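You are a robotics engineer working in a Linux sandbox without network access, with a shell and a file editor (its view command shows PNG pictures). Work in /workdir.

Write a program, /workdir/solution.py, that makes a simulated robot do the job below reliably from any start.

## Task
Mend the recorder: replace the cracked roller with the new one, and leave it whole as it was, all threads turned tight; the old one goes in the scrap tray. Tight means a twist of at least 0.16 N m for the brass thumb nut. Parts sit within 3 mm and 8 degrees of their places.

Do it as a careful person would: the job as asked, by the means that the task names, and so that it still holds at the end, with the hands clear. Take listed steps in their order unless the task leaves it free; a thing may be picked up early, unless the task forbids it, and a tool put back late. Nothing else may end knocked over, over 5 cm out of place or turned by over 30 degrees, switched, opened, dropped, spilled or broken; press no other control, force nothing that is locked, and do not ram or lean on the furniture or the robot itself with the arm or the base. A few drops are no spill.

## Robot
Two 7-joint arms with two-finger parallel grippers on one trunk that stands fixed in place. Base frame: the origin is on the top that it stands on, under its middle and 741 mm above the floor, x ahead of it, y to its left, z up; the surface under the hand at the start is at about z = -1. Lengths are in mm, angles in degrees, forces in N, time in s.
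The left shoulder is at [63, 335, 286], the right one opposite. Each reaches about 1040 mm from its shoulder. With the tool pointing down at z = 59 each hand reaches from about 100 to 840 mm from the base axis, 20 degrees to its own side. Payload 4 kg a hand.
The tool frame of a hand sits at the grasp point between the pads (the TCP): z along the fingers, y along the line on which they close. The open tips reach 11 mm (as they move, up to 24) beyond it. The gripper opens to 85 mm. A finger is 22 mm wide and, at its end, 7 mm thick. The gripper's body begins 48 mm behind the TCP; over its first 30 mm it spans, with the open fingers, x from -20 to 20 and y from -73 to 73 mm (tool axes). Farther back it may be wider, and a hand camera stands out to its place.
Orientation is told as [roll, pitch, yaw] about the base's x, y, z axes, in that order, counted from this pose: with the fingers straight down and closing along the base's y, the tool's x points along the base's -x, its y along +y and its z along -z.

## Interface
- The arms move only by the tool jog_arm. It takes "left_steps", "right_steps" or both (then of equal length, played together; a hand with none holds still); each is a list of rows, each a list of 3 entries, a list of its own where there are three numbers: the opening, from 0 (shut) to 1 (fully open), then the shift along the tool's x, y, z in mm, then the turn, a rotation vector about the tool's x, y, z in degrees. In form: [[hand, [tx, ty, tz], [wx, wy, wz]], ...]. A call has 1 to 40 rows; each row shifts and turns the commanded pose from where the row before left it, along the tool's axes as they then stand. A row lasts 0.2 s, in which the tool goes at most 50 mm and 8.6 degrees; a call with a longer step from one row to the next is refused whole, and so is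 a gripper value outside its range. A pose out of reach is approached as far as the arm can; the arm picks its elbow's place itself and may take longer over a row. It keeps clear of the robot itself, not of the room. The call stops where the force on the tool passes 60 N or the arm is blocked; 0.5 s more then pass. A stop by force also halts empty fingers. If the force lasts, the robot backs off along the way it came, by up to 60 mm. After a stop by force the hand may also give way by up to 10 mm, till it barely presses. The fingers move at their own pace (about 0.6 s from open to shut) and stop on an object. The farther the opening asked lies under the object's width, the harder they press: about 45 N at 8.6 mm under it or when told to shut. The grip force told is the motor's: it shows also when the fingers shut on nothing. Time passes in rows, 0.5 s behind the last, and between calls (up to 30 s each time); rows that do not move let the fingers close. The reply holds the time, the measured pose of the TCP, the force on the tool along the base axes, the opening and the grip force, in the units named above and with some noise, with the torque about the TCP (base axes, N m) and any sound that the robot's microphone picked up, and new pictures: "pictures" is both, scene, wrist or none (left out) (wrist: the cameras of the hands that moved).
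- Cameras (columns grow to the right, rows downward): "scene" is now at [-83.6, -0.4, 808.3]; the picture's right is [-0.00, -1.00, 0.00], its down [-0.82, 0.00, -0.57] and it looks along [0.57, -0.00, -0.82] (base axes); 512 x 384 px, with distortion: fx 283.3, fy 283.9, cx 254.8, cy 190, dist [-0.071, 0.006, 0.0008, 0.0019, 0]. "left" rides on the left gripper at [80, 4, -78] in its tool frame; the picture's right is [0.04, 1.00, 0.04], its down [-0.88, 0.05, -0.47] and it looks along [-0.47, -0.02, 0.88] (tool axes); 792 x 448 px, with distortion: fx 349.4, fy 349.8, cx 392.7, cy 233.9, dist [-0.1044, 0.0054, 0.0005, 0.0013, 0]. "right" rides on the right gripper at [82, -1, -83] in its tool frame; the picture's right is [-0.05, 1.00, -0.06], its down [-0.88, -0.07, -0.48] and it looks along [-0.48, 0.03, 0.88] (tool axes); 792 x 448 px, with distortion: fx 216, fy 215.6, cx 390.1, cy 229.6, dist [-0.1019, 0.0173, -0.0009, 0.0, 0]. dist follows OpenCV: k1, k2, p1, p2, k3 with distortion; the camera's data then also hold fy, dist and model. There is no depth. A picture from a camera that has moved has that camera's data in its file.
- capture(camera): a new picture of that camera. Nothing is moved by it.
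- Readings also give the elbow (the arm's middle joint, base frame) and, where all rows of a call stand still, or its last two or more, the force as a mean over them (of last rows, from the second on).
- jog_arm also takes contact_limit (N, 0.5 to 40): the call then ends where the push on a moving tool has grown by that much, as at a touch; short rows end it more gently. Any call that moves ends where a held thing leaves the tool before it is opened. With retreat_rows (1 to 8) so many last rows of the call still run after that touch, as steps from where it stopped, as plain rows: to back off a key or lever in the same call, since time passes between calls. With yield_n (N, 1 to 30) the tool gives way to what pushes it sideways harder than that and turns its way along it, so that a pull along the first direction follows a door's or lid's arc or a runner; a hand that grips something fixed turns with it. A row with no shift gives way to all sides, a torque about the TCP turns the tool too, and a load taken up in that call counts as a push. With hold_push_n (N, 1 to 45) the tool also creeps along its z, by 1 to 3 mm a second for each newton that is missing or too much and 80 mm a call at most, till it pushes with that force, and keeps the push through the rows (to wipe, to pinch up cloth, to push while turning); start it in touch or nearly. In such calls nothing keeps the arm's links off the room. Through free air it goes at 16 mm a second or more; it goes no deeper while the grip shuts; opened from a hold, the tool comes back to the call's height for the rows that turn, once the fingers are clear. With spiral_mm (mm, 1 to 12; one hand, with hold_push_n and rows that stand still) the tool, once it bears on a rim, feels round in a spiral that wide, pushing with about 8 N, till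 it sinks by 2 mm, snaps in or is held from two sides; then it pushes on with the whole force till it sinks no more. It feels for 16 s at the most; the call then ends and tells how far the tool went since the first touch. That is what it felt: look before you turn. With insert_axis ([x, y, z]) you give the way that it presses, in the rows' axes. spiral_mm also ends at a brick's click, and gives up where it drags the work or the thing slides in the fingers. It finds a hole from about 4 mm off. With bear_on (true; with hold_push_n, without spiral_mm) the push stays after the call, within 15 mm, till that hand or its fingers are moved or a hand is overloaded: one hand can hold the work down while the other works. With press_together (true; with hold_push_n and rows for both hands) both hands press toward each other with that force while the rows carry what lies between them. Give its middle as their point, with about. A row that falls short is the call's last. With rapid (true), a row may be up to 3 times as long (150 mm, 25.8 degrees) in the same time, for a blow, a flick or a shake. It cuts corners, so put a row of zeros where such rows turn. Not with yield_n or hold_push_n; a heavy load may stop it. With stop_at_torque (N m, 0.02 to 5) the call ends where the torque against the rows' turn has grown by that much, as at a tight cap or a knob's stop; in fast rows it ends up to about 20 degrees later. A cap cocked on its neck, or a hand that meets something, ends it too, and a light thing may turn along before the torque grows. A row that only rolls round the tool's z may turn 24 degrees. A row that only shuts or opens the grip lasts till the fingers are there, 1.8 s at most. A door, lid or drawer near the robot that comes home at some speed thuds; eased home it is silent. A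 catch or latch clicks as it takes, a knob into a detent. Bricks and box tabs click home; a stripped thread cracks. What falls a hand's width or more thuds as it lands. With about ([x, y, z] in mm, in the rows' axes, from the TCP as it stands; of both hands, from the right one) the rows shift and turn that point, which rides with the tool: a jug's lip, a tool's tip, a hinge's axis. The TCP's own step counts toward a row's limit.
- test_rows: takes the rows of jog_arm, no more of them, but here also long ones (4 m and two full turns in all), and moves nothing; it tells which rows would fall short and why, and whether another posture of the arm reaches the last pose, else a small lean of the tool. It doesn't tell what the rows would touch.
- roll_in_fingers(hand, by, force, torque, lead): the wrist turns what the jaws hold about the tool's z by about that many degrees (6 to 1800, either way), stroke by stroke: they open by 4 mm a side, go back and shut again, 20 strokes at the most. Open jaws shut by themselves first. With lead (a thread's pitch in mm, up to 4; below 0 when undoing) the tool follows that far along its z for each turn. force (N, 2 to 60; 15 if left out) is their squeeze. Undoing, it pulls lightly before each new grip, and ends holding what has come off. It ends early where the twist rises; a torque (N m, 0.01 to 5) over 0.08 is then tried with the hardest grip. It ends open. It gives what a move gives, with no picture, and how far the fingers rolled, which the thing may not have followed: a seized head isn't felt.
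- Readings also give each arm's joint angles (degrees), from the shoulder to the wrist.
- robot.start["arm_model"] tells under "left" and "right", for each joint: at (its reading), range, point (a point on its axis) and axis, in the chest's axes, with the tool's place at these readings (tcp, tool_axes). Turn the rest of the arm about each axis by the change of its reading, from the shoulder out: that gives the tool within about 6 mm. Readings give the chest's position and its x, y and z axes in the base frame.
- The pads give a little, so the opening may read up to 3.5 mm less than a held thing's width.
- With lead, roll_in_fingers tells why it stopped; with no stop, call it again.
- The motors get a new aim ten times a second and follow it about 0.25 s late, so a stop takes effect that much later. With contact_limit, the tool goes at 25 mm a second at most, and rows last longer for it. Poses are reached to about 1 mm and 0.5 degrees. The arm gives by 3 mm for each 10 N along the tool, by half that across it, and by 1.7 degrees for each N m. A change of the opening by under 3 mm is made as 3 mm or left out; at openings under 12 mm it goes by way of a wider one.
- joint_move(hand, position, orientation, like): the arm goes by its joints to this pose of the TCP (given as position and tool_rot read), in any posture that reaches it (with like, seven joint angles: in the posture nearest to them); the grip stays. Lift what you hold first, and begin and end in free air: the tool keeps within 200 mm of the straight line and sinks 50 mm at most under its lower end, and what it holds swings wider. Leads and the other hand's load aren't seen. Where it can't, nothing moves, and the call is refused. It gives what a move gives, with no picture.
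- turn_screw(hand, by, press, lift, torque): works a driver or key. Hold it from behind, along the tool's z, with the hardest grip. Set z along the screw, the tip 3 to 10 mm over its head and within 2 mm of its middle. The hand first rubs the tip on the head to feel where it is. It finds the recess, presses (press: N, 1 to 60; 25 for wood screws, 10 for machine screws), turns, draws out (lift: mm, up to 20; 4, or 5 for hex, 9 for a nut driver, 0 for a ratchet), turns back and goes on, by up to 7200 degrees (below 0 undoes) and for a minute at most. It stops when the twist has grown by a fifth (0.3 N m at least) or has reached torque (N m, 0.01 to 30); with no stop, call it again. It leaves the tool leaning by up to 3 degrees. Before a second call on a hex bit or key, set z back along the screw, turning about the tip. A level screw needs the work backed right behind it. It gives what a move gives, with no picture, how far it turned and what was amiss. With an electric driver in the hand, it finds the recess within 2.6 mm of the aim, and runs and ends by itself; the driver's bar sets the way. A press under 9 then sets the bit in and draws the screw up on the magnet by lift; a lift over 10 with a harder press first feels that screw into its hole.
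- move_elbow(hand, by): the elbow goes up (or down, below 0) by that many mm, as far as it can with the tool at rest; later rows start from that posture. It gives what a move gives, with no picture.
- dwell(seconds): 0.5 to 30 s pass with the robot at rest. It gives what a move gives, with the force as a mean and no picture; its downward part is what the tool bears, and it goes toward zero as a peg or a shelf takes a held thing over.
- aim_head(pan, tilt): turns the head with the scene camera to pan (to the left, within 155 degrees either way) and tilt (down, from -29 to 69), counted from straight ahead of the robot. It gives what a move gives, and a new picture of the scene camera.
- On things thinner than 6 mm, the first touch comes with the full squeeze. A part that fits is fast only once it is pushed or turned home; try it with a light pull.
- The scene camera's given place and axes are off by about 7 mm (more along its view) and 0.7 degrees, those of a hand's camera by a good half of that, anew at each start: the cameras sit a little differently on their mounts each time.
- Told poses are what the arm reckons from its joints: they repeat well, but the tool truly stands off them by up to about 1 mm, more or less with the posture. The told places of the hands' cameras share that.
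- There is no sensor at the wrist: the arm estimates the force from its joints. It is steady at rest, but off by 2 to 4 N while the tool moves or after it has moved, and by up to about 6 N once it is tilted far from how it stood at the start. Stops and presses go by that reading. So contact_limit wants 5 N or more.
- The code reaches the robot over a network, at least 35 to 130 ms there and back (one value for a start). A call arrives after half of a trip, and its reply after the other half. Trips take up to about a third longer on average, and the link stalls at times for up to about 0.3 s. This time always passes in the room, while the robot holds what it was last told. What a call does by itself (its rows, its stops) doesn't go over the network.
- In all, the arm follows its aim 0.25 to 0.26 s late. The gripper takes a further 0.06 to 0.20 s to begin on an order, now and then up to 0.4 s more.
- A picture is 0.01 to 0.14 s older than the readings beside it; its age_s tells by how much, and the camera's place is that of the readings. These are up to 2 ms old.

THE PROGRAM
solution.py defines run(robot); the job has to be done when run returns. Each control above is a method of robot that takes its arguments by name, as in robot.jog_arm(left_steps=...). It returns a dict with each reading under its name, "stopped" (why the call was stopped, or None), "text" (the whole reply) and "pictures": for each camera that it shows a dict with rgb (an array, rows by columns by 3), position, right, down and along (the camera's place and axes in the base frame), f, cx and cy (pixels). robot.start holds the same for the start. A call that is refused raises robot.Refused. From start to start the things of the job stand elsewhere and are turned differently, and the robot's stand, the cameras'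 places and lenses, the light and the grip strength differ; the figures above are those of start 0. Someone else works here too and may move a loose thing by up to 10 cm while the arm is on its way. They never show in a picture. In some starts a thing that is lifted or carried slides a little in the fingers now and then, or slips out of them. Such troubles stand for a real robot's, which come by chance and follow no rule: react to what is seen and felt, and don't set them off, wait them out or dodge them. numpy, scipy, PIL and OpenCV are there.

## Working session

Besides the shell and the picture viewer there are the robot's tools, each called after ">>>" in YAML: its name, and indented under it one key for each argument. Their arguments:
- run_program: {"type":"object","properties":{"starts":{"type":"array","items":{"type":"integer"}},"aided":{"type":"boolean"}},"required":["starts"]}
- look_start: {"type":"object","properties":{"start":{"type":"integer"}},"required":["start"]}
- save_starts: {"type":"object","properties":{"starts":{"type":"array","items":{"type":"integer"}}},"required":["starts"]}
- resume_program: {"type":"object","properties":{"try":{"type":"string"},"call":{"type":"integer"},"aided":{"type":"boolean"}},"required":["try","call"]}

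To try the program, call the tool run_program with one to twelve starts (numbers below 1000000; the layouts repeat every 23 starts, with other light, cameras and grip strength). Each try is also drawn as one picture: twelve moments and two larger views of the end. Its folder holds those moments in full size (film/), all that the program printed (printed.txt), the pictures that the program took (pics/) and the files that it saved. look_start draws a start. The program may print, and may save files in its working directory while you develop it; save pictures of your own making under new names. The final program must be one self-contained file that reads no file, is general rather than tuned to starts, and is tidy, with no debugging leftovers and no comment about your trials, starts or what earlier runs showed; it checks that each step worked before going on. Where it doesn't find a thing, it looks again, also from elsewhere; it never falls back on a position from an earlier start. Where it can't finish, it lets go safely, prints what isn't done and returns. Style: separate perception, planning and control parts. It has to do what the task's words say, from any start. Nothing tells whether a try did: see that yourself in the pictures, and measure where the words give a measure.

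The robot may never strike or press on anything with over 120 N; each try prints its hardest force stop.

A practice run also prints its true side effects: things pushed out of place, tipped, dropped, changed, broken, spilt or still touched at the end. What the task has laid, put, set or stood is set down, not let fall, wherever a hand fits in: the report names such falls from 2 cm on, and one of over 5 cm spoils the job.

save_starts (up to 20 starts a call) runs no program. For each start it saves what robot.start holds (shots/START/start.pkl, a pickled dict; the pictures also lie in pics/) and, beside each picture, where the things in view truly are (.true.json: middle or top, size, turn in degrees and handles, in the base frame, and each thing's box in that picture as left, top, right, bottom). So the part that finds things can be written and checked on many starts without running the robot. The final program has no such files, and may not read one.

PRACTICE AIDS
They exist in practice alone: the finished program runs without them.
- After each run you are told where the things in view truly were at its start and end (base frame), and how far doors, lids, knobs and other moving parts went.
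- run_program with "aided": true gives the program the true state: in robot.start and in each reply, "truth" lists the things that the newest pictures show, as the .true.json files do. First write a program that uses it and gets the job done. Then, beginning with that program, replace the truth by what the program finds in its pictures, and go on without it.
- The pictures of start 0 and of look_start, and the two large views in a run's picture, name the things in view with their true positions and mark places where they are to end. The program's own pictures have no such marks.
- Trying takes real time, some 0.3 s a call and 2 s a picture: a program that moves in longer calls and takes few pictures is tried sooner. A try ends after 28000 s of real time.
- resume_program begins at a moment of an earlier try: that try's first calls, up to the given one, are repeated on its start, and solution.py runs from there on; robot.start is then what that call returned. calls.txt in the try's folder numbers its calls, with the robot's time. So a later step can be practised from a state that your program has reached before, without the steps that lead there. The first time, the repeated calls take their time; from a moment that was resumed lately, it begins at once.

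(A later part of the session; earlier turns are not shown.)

>>> run_program:
  starts: [218,219,220,221,223,224,225,226,227,228,229]
  aided: false

```text
start 218: the program ran to its end; ended at 1795 s after 1090 calls; force stops 0; side effects: none; picture: runs/064_start218/film.png
truly, at the start (base frame, mm): new roller middle [562.0, -203.0, 14.0], turned -9.0 degrees; head cover middle [566.0, -29.0, 101.0], turned 86.0 degrees; brass thumb nut middle [562.0, -84.0, 128.0], turned 86.0 degrees; brass thumb nut middle [569.0, 25.0, 128.0], turned 86.0 degrees; reel scrap top [435.0, -296.0, 12.0], turned -164.0 degrees; recorder leaflet middle [198.0, 8.0, 122.0], turned 97.0 degrees; reel tape recorder middle [505.0, -25.0, 70.0], turned 86.0 degrees; scrap tray middle [435.0, -296.0, 18.0], turned -164.0 degrees; recorder project board middle [514.0, -21.0, 9.0], turned 86.0 degrees
truly, at the end (base frame, mm): head cover middle [567.0, -29.0, 101.0], turned 86.0 degrees; brass thumb nut middle [562.0, -84.0, 128.0], turned -17.0 degrees; brass thumb nut middle [570.0, 25.0, 128.0], turned 123.0 degrees; cracked roller middle [436.0, -294.0, 17.0], turned 6.0 degrees; reel scrap top [435.0, -296.0, 12.0], turned -164.0 degrees; red patch plug middle [435.0, 425.0, 3.0], turned -176.0 degrees; orange patch plug middle [396.0, 427.0, 3.0], turned -12.0 degrees; red patch plug middle [471.0, 422.0, 3.0], turned -32.0 degrees; orange patch plug middle [361.0, 429.0, 3.0], turned -173.0 degrees; tour t-shirt middle [264.0, -492.0, 31.0], its own corners (two of the hem, then the upper outer ends) [[244.0, -430.0, -2.0], [287.0, -484.0, -2.0], [246.0, -596.0, -2.0], [224.0, -513.0, -3.0]], the middle of its top edge [241.0, -506.0, 73.0],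 17% lying open; red patch lead middle [461.0, 534.0, -1.0]; orange patch lead middle [385.0, 539.0, -1.0]; scrap tray middle [435.0, -296.0, 18.0], turned -164.0 degrees
The new roller is in, the recorder is whole again and the cracked roller is in the scrap tray.

start 219: the program ran to its end; ended at 1798 s after 1204 calls; force stops 0; side effects: none; picture: runs/064_start219/film.png
truly, at the start (base frame, mm): new roller middle [527.0, -248.0, 10.0], turned -169.0 degrees; head cover middle [572.0, -1.0, 98.0], turned 83.0 degrees; brass thumb nut middle [565.0, -56.0, 126.0], turned 83.0 degrees; brass thumb nut middle [578.0, 54.0, 126.0], turned 83.0 degrees; reel scrap top [439.0, -213.0, 8.0], turned -105.0 degrees; recorder leaflet middle [241.0, 23.0, 120.0], turned 94.0 degrees; scrap tray middle [439.0, -213.0, 15.0], turned -105.0 degrees; reel tape recorder middle [511.0, 6.0, 66.0], turned 83.0 degrees; tour t-shirt middle [316.0, -463.0, 27.0], its own corners (two of the hem, then the upper outer ends) [[293.0, -403.0, -7.0], [339.0, -454.0, -7.0], [303.0, -568.0, -7.0], [276.0, -487.0, -7.0]], the middle of its top edge [294.0, -478.0, 69.0], 17% lying open
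truly, at the end (base frame, mm): head cover middle [571.0, -2.0, 98.0], turned 83.0 degrees; brass thumb nut middle [565.0, -56.0, 126.0], turned 66.0 degrees; brass thumb nut middle [578.0, 53.0, 126.0], turned 96.0 degrees; cracked roller middle [438.0, -213.0, 14.0], turned 20.0 degrees; reel scrap top [439.0, -214.0, 8.0], turned -105.0 degrees; tour t-shirt middle [316.0, -463.0, 27.0], its own corners (two of the hem, then the upper outer ends) [[293.0, -403.0, -7.0], [339.0, -454.0, -7.0], [303.0, -568.0, -7.0], [276.0, -487.0, -7.0]], the middle of its top edge [294.0, -478.0, 69.0], 17% lying open; red patch plug middle [445.0, 460.0, -1.0], turned -173.0 degrees; orange patch plug middle [406.0, 461.0, -1.0], turned -9.0 degrees; red patch plug middle [481.0, 459.0, -1.0], turned -32.0 degrees; orange patch plug middle [370.0, 462.0, -1.0], turned -169.0 degrees; red patch lead middle [465.0, 570.0, -5.0]; orange patch lead middle [390.0, 572.0, -5.0]; scrap tray middle [439.0, -214.0, 15.0], turned -105.0 degrees
The new roller is in, the recorder is whole again and the cracked roller is in the scrap tray.

start 220: the program ran to its end; ended at 1349 s after 776 calls; force stops 0; side effects: none; picture: runs/064_start220/film.png
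truly, at the start (base frame, mm): new roller middle [627.0, -152.0, 14.0], turned -44.0 degrees; head cover middle [552.0, 78.0, 97.0], turned 94.0 degrees; brass thumb nut middle [556.0, 26.0, 123.0], turned 94.0 degrees; brass thumb nut middle [548.0, 130.0, 123.0], turned 94.0 degrees; reel scrap top [606.0, -256.0, 12.0], turned 158.0 degrees; reel tape recorder middle [495.0, 73.0, 67.0], turned 94.0 degrees; recorder leaflet middle [200.0, -19.0, 121.0], turned 89.0 degrees; recorder project board middle [517.0, 59.0, 9.0], turned 95.0 degrees
truly, at the end (base frame, mm): head cover middle [552.0, 79.0, 97.0], turned 95.0 degrees; brass thumb nut middle [556.0, 28.0, 123.0], turned -147.0 degrees; brass thumb nut middle [548.0, 131.0, 123.0], turned -9.0 degrees; cracked roller middle [606.0, -256.0, 18.0], turned 115.0 degrees; reel scrap top [607.0, -255.0, 12.0], turned 158.0 degrees; tour t-shirt middle [345.0, -446.0, 32.0], its own corners (two of the hem, then the upper outer ends) [[315.0, -388.0, -1.0], [367.0, -434.0, -1.0], [344.0, -552.0, -1.0], [309.0, -474.0, -2.0]], the middle of its top edge [325.0, -463.0, 74.0], 17% lying open; red patch plug middle [401.0, 477.0, 4.0], turned -145.0 degrees; red patch plug middle [411.0, 522.0, 4.0], turned -121.0 degrees; orange patch plug middle [327.0, 485.0, 4.0], turned 5.0 degrees; orange patch plug middle [292.0, 481.0, 4.0], turned -161.0 degrees; red patch lead middle [310.0, 547.0, 5.0]; orange patch lead middle [299.0, 591.0, 0.0]
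The new roller is in, the recorder is whole again and the cracked roller is in the scrap tray.

start 221: the program ran to its end; ended at 1388 s after 785 calls; force stops 0; side effects: none; picture: runs/064_start221/film.png
truly, at the start (base frame, mm): new roller middle [527.0, -122.0, 19.0], turned -23.0 degrees; head cover middle [544.0, 76.0, 101.0], turned 109.0 degrees; brass thumb nut middle [561.0, 26.0, 127.0], turned 109.0 degrees; brass thumb nut middle [527.0, 126.0, 127.0], turned 109.0 degrees; reel scrap top [530.0, -237.0, 14.0], turned -32.0 degrees; recorder leaflet middle [198.0, 64.0, 122.0], turned 92.0 degrees; reel tape recorder middle [489.0, 57.0, 70.0], turned 109.0 degrees; recorder project board middle [494.0, 72.0, 11.0], turned 97.0 degrees; scrap tray middle [530.0, -237.0, 20.0], turned -32.0 degrees
truly, at the end (base frame, mm): head cover middle [546.0, 77.0, 101.0], turned 109.0 degrees; brass thumb nut middle [562.0, 27.0, 127.0], turned 170.0 degrees; brass thumb nut middle [529.0, 127.0, 127.0], turned -178.0 degrees; cracked roller middle [532.0, -236.0, 20.0], turned 102.0 degrees; reel scrap top [531.0, -236.0, 14.0], turned -32.0 degrees; tour t-shirt middle [335.0, -437.0, 34.0], its own corners (two of the hem, then the upper outer ends) [[303.0, -380.0, 0.0], [356.0, -425.0, 0.0], [337.0, -543.0, 0.0], [299.0, -466.0, 0.0]], the middle of its top edge [315.0, -455.0, 76.0], 17% lying open; red patch plug middle [369.0, 501.0, 6.0], turned -28.0 degrees; red patch plug middle [334.0, 496.0, 6.0], turned -164.0 degrees; orange patch plug middle [295.0, 492.0, 6.0], turned -3.0 degrees; orange patch plug middle [259.0, 487.0, 6.0], turned -157.0 degrees; red patch lead middle [338.0, 607.0, 2.0]; scrap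 tray middle [531.0, -236.0, 20.0], turned -32.0 degrees; orange patch lead middle [263.0, 598.0, 2.0]
The new roller is in, the recorder is whole again and the cracked roller is in the scrap tray.

start 223: the program ran to its end; ended at 1708 s after 1139 calls; force stops 0; side effects: none; picture: runs/064_start223/film.png
truly, at the start (base frame, mm): new roller middle [563.0, -330.0, 17.0], turned 103.0 degrees; head cover middle [539.0, -42.0, 104.0], turned 87.0 degrees; brass thumb nut middle [537.0, -98.0, 131.0], turned 87.0 degrees; brass thumb nut middle [542.0, 13.0, 131.0], turned 87.0 degrees; reel scrap top [443.0, -301.0, 12.0], turned 41.0 degrees; reel tape recorder middle [478.0, -39.0, 71.0], turned 87.0 degrees; recorder project board middle [514.0, -53.0, 9.0], turned 93.0 degrees; scrap tray middle [443.0, -301.0, 19.0], turned 41.0 degrees; recorder leaflet middle [182.0, 35.0, 122.0], turned 90.0 degrees; tour t-shirt middle [318.0, -548.0, 31.0], its own corners (two of the hem, then the upper outer ends) [[291.0, -490.0, -2.0], [341.0, -538.0, -2.0], [312.0, -655.0, -2.0], [281.0, -575.0, -3.0]], the middle of its top edge [297.0, -565.0, 73.0], 17% lying open; red patch plug middle [410.0, 361.0, 3.0], turned 151.0 degrees; orange patch plug middle [352.0, 353.0, 3.0], turned -142.0 degrees
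truly, at the end (base frame, mm): head cover middle [539.0, -43.0, 104.0], turned 87.0 degrees; brass thumb nut middle [536.0, -98.0, 131.0], turned 75.0 degrees; brass thumb nut middle [542.0, 13.0, 131.0], turned -103.0 degrees; cracked roller middle [442.0, -302.0, 18.0], turned 34.0 degrees; reel scrap top [443.0, -301.0, 12.0], turned 41.0 degrees; red patch plug middle [418.0, 391.0, 8.0], turned -3.0 degrees; tour t-shirt middle [318.0, -548.0, 31.0], its own corners (two of the hem, then the upper outer ends) [[291.0, -490.0, -2.0], [341.0, -538.0, -2.0], [312.0, -655.0, -2.0], [281.0, -575.0, -3.0]], the middle of its top edge [297.0, -565.0, 73.0], 17% lying open; red patch lead middle [435.0, 469.0, 0.0]; red patch plug middle [410.0, 361.0, 3.0], turned 151.0 degrees; scrap tray middle [443.0, -301.0, 19.0], turned 41.0 degrees; orange patch lead middle [326.0, 459.0, -1.0]; orange patch plug middle [352.0, 353.0, 3.0], turned -142.0 degrees; orange patch plug middle [299.0, 348.0, 3.0], turned -168.0 degrees
The new roller is in, the recorder is whole again and the cracked roller is in the scrap tray.

start 224: the program ran to its end; ended at 1379 s after 816 calls; force stops 0; side effects: none; picture: runs/064_start224/film.png
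truly, at the start (base frame, mm): new roller middle [604.0, -230.0, 11.0], turned -13.0 degrees; head cover middle [571.0, -54.0, 96.0], turned 90.0 degrees; brass thumb nut middle [572.0, -107.0, 122.0], turned 90.0 degrees; brass thumb nut middle [571.0, -1.0, 122.0], turned 90.0 degrees; reel scrap top [413.0, -266.0, 9.0], turned -94.0 degrees; reel tape recorder middle [512.0, -54.0, 65.0], turned 90.0 degrees; recorder project board middle [521.0, -41.0, 6.0], turned 86.0 degrees; scrap tray middle [413.0, -266.0, 16.0], turned -94.0 degrees; tour t-shirt middle [265.0, -509.0, 29.0], its own corners (two of the hem, then the upper outer ends) [[245.0, -447.0, -5.0], [289.0, -501.0, -5.0], [246.0, -613.0, -5.0], [224.0, -530.0, -5.0]], the middle of its top edge [242.0, -523.0, 70.0], 17% lying open
truly, at the end (base frame, mm): head cover middle [572.0, -56.0, 96.0], turned 90.0 degrees; brass thumb nut middle [572.0, -108.0, 122.0], turned -68.0 degrees; brass thumb nut middle [571.0, -2.0, 122.0], turned 54.0 degrees; cracked roller middle [413.0, -266.0, 15.0], turned 10.0 degrees; reel scrap top [413.0, -267.0, 9.0], turned -94.0 degrees; orange patch plug middle [409.0, 410.0, 0.0], turned -14.0 degrees; red patch plug middle [448.0, 407.0, 0.0], turned -172.0 degrees; orange patch plug middle [373.0, 413.0, 0.0], turned -166.0 degrees; red patch plug middle [483.0, 405.0, 0.0], turned -48.0 degrees; tour t-shirt middle [265.0, -509.0, 29.0], its own corners (two of the hem, then the upper outer ends) [[245.0, -447.0, -5.0], [289.0, -501.0, -5.0], [246.0, -613.0, -5.0], [224.0, -530.0, -5.0]], the middle of its top edge [242.0, -523.0, 70.0], 17% lying open; orange patch lead middle [399.0, 520.0, -4.0]; red patch lead middle [474.0, 514.0, -4.0]; scrap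 tray middle [413.0, -267.0, 16.0], turned -94.0 degrees
The new roller is in, the recorder is whole again and the cracked roller is in the scrap tray.

start 225: the program ran to its end; ended at 1395 s after 849 calls; force stops 0; side effects: none; picture: runs/064_start225/film.png
truly, at the start (base frame, mm): head cover middle [610.0, 156.0, 104.0], turned 86.0 degrees; brass thumb nut middle [607.0, 102.0, 130.0], turned 86.0 degrees; brass thumb nut middle [614.0, 210.0, 130.0], turned 86.0 degrees; reel scrap top [506.0, -146.0, 16.0], turned 22.0 degrees; recorder leaflet middle [270.0, 295.0, 128.0], turned 73.0 degrees; reel tape recorder middle [550.0, 160.0, 72.0], turned 86.0 degrees; tour t-shirt middle [285.0, -295.0, 34.0], its own corners (two of the hem, then the upper outer ends) [[268.0, -232.0, 0.0], [309.0, -288.0, 0.0], [262.0, -398.0, 0.0], [244.0, -314.0, 0.0]], the middle of its top edge [262.0, -308.0, 75.0], 17% lying open; scrap tray middle [506.0, -147.0, 23.0], turned 22.0 degrees
truly, at the end (base frame, mm): head cover middle [611.0, 156.0, 104.0], turned 86.0 degrees; brass thumb nut middle [607.0, 102.0, 130.0], turned 132.0 degrees; brass thumb nut middle [614.0, 210.0, 130.0], turned 130.0 degrees; cracked roller middle [506.0, -148.0, 22.0], turned 13.0 degrees; reel scrap top [507.0, -148.0, 16.0], turned 22.0 degrees; recorder leaflet middle [270.0, 295.0, 128.0], turned 73.0 degrees; tour t-shirt middle [285.0, -295.0, 34.0], its own corners (two of the hem, then the upper outer ends) [[268.0, -232.0, 0.0], [309.0, -288.0, 0.0], [262.0, -398.0, 0.0], [244.0, -314.0, 0.0]], the middle of its top edge [262.0, -308.0, 75.0], 17% lying open; red patch plug middle [562.0, 561.0, 5.0], turned -166.0 degrees; orange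 patch plug middle [385.0, 623.0, 5.0], turned -157.0 degrees; orange patch plug middle [453.0, 666.0, 5.0], turned 5.0 degrees; red patch lead middle [511.0, 673.0, 1.0]
The new roller is in, the recorder is whole again and the cracked roller is in the scrap tray.

start 226: the program ran to its end; ended at 1568 s after 978 calls; force stops 0; side effects: none; picture: runs/064_start226/film.png
truly, at the start (base frame, mm): new roller middle [626.0, -78.0, 14.0], turned 95.0 degrees; head cover middle [575.0, 143.0, 100.0], turned 78.0 degrees; brass thumb nut middle [563.0, 91.0, 127.0], turned 78.0 degrees; brass thumb nut middle [586.0, 196.0, 127.0], turned 78.0 degrees; reel scrap top [548.0, -159.0, 15.0], turned 160.0 degrees; reel tape recorder middle [517.0, 156.0, 69.0], turned 78.0 degrees; scrap tray middle [548.0, -159.0, 22.0], turned 160.0 degrees; recorder project board middle [540.0, 142.0, 10.0], turned 86.0 degrees; recorder leaflet middle [199.0, 44.0, 126.0], turned 88.0 degrees; tour t-shirt middle [288.0, -328.0, 32.0], its own corners (two of the hem, then the upper outer ends) [[267.0, -266.0, -1.0], [311.0, -320.0, -1.0], [269.0, -432.0, -1.0], [247.0, -349.0, -2.0]], the middle of its top edge [265.0, -342.0, 74.0], 17% lying open
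truly, at the end (base frame, mm): head cover middle [576.0, 144.0, 100.0], turned 78.0 degrees; brass thumb nut middle [564.0, 92.0, 127.0], turned -127.0 degrees; brass thumb nut middle [586.0, 196.0, 127.0], turned -38.0 degrees; cracked roller middle [548.0, -160.0, 21.0], turned 102.0 degrees; reel scrap top [549.0, -159.0, 15.0], turned 160.0 degrees; tour t-shirt middle [288.0, -328.0, 32.0], its own corners (two of the hem, then the upper outer ends) [[267.0, -266.0, -1.0], [311.0, -320.0, -1.0], [269.0, -432.0, -1.0], [247.0, -349.0, -2.0]], the middle of its top edge [265.0, -342.0, 74.0], 17% lying open; orange patch plug middle [424.0, 590.0, 4.0], turned -12.0 degrees; orange patch plug middle [389.0, 593.0, 4.0], turned -172.0 degrees; red patch plug middle [466.0, 603.0, 4.0], turned -167.0 degrees; red patch plug middle [542.0, 600.0, 4.0], turned -3.0 degrees
The new roller is in, the recorder is whole again and the cracked roller is in the scrap tray.

start 227: the program ran to its end; ended at 1518 s after 883 calls; force stops 0; side effects: none; picture: runs/064_start227/film.png
truly, at the start (base frame, mm): new roller middle [584.0, -253.0, 9.0], turned 8.0 degrees; head cover middle [537.0, -73.0, 97.0], turned 79.0 degrees; brass thumb nut middle [527.0, -126.0, 123.0], turned 79.0 degrees; brass thumb nut middle [547.0, -20.0, 123.0], turned 79.0 degrees; reel scrap top [412.0, -325.0, 7.0], turned -138.0 degrees; reel tape recorder middle [478.0, -62.0, 65.0], turned 79.0 degrees; recorder leaflet middle [211.0, 42.0, 115.0], turned 81.0 degrees; recorder project board middle [509.0, -66.0, 5.0], turned 85.0 degrees; scrap tray middle [412.0, -325.0, 14.0], turned -138.0 degrees; tour t-shirt middle [249.0, -532.0, 27.0], its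 own corners (two of the hem, then the upper outer ends) [[230.0, -470.0, -7.0], [273.0, -524.0, -7.0], [229.0, -636.0, -7.0], [208.0, -552.0, -7.0]], the middle of its top edge [226.0, -545.0, 69.0], 17% lying open
truly, at the end (base frame, mm): head cover middle [537.0, -74.0, 96.0], turned 79.0 degrees; brass thumb nut middle [527.0, -127.0, 123.0], turned -144.0 degrees; brass thumb nut middle [547.0, -20.0, 123.0], turned -25.0 degrees; cracked roller middle [414.0, -326.0, 13.0], turned 30.0 degrees; reel scrap top [412.0, -325.0, 7.0], turned -138.0 degrees; red patch plug middle [455.0, 419.0, -1.0], turned -149.0 degrees; red patch plug middle [497.0, 438.0, -1.0], turned -141.0 degrees; red patch lead middle [413.0, 518.0, -4.0]; orange patch plug middle [382.0, 374.0, -1.0], turned -12.0 degrees; orange patch lead middle [383.0, 490.0, -5.0]; orange patch plug middle [364.0, 388.0, -1.0], turned -6.0 degrees; scrap tray middle [412.0, -325.0, 14.0], turned -138.0 degrees; tour t-shirt middle [249.0, -532.0, 27.0], its own corners (two of the hem, then the upper outer ends) [[230.0, -470.0, -7.0], [273.0, -524.0, -7.0], [229.0, -636.0, -7.0], [208.0, -552.0, -7.0]], the middle of its top edge [226.0, -545.0, 69.0], 17% lying open
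The new roller is in, the recorder is whole again and the cracked roller is in the scrap tray.

start 228: the program ran to its end; ended at 1566 s after 960 calls; force stops 0; side effects: none; picture: runs/064_start228/film.png
truly, at the start (base frame, mm): new roller middle [623.0, -225.0, 9.0], turned -40.0 degrees; head cover middle [534.0, -48.0, 98.0], turned 95.0 degrees; brass thumb nut middle [538.0, -102.0, 125.0], turned 95.0 degrees; brass thumb nut middle [529.0, 7.0, 125.0], turned 95.0 degrees; reel scrap top [433.0, -315.0, 8.0], turned 95.0 degrees; recorder leaflet middle [207.0, 60.0, 119.0], turned 92.0 degrees; scrap tray middle [433.0, -315.0, 14.0], turned 95.0 degrees; reel tape recorder middle [473.0, -53.0, 66.0], turned 95.0 degrees; tour t-shirt middle [270.0, -509.0, 27.0], its own corners (two of the hem, then the upper outer ends) [[248.0, -448.0, -7.0], [293.0, -500.0, -7.0], [255.0, -614.0, -7.0], [230.0, -532.0, -7.0]], the middle of its top edge [248.0, -524.0, 68.0], 17% lying open; recorder project board middle [507.0, -31.0, 5.0], turned 88.0 degrees
truly, at the end (base frame, mm): head cover middle [534.0, -48.0, 98.0], turned 94.0 degrees; brass thumb nut middle [539.0, -102.0, 125.0], turned -32.0 degrees; brass thumb nut middle [530.0, 7.0, 125.0], turned 52.0 degrees; cracked roller middle [434.0, -314.0, 13.0], turned 63.0 degrees; reel scrap top [433.0, -315.0, 8.0], turned 95.0 degrees; red patch plug middle [422.0, 463.0, -1.0], turned -18.0 degrees; red patch plug middle [436.0, 363.0, -1.0], turned -49.0 degrees; tour t-shirt middle [270.0, -509.0, 27.0], its own corners (two of the hem, then the upper outer ends) [[248.0, -448.0, -7.0], [293.0, -500.0, -7.0], [255.0, -614.0, -7.0], [230.0, -532.0, -7.0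]], the middle of its top edge [248.0, -524.0, 68.0], 17% lying open; scrap tray middle [433.0, -315.0, 14.0], turned 95.0 degrees; orange patch plug middle [368.0, 363.0, -1.0], turned -15.0 degrees; red patch lead middle [506.0, 478.0, -5.0]; orange patch lead middle [347.0, 481.0, -5.0]; orange patch plug middle [314.0, 381.0, -1.0], turned 10.0 degrees
The new roller is in, the recorder is whole again and the cracked roller is in the scrap tray.

start 229: the program ran to its end; ended at 1429 s after 779 calls; force stops 0; side effects: none; picture: runs/064_start229/film.png
truly, at the start (base frame, mm): head cover middle [568.0, -49.0, 106.0], turned 75.0 degrees; brass thumb nut middle [554.0, -102.0, 133.0], turned 75.0 degrees; brass thumb nut middle [582.0, 5.0, 133.0], turned 75.0 degrees; reel scrap top [403.0, -256.0, 15.0], turned -6.0 degrees; scrap tray middle [403.0, -256.0, 22.0], turned -6.0 degrees; reel tape recorder middle [509.0, -33.0, 74.0], turned 75.0 degrees; recorder leaflet middle [203.0, 9.0, 129.0], turned 100.0 degrees; recorder project board middle [520.0, -40.0, 12.0], turned 86.0 degrees; tour t-shirt middle [272.0, -512.0, 34.0], its own corners (two of the hem, then the upper outer ends) [[251.0, -451.0, 1.0], [295.0, -504.0, 1.0], [255.0, -617.0, 1.0], [232.0, -534.0, 0.0]], the middle of its top edge [249.0, -526.0, 76.0], 17% lying open
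truly, at the end (base frame, mm): head cover middle [571.0, -49.0, 106.0], turned 76.0 degrees; brass thumb nut middle [556.0, -103.0, 133.0], turned 103.0 degrees; brass thumb nut middle [585.0, 4.0, 133.0], turned -96.0 degrees; cracked roller middle [406.0, -256.0, 21.0], turned -8.0 degrees; reel scrap top [405.0, -256.0, 15.0], turned -6.0 degrees; red patch plug middle [440.0, 405.0, 6.0], turned -175.0 degrees; orange patch plug middle [401.0, 407.0, 6.0], turned -12.0 degrees; red patch plug middle [475.0, 403.0, 6.0], turned -34.0 degrees; orange patch plug middle [365.0, 410.0, 6.0], turned -171.0 degrees; tour t-shirt middle [272.0, -512.0, 34.0], its own corners (two of the hem, then the upper outer ends) [[251.0, -451.0, 1.0], [295.0, -504.0, 1.0], [255.0, -617.0, 1.0], [232.0, -534.0, 0.0]], the middle of its top edge [249.0, -526.0, 76.0], 17% lying open; red patch lead middle [464.0, 514.0, 2.0]; orange patch lead middle [389.0, 519.0, 2.0]; scrap tray middle [405.0, -256.0, 22.0], turned -6.0 degrees
The new roller is in, the recorder is whole again and the cracked roller is in the scrap tray.
```

```bash
cd /workdir && cmp solution.py dev/final_v4.py && cmp solution.py runs/064_start229/solution.py && echo same; awk 'length>120' solution.py | wc -l; grep -nE "DEV|DEBUG|truth|open\(|pickle|imwrite|sleep" solution.py; grep -n "print(" solution.py; grep -niE "#.*(start [0-9]|trial|run [0-9])" solution.py; for d in runs/064_*; do echo -n "${d#runs/064_start}:$(grep -c capture $d/calls.txt) "; done
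```

```text
same
0
1600:            print(f"Could not {names[0]}: {trouble}. Not done: {', '.join(names)}.")
1603:            print("The new roller is in, the recorder is whole again and the cracked roller is in the scrap tray.")
218:82 219:76 220:64 221:66 223:72 224:64 225:63 226:74 227:64 228:72 229:68 
```

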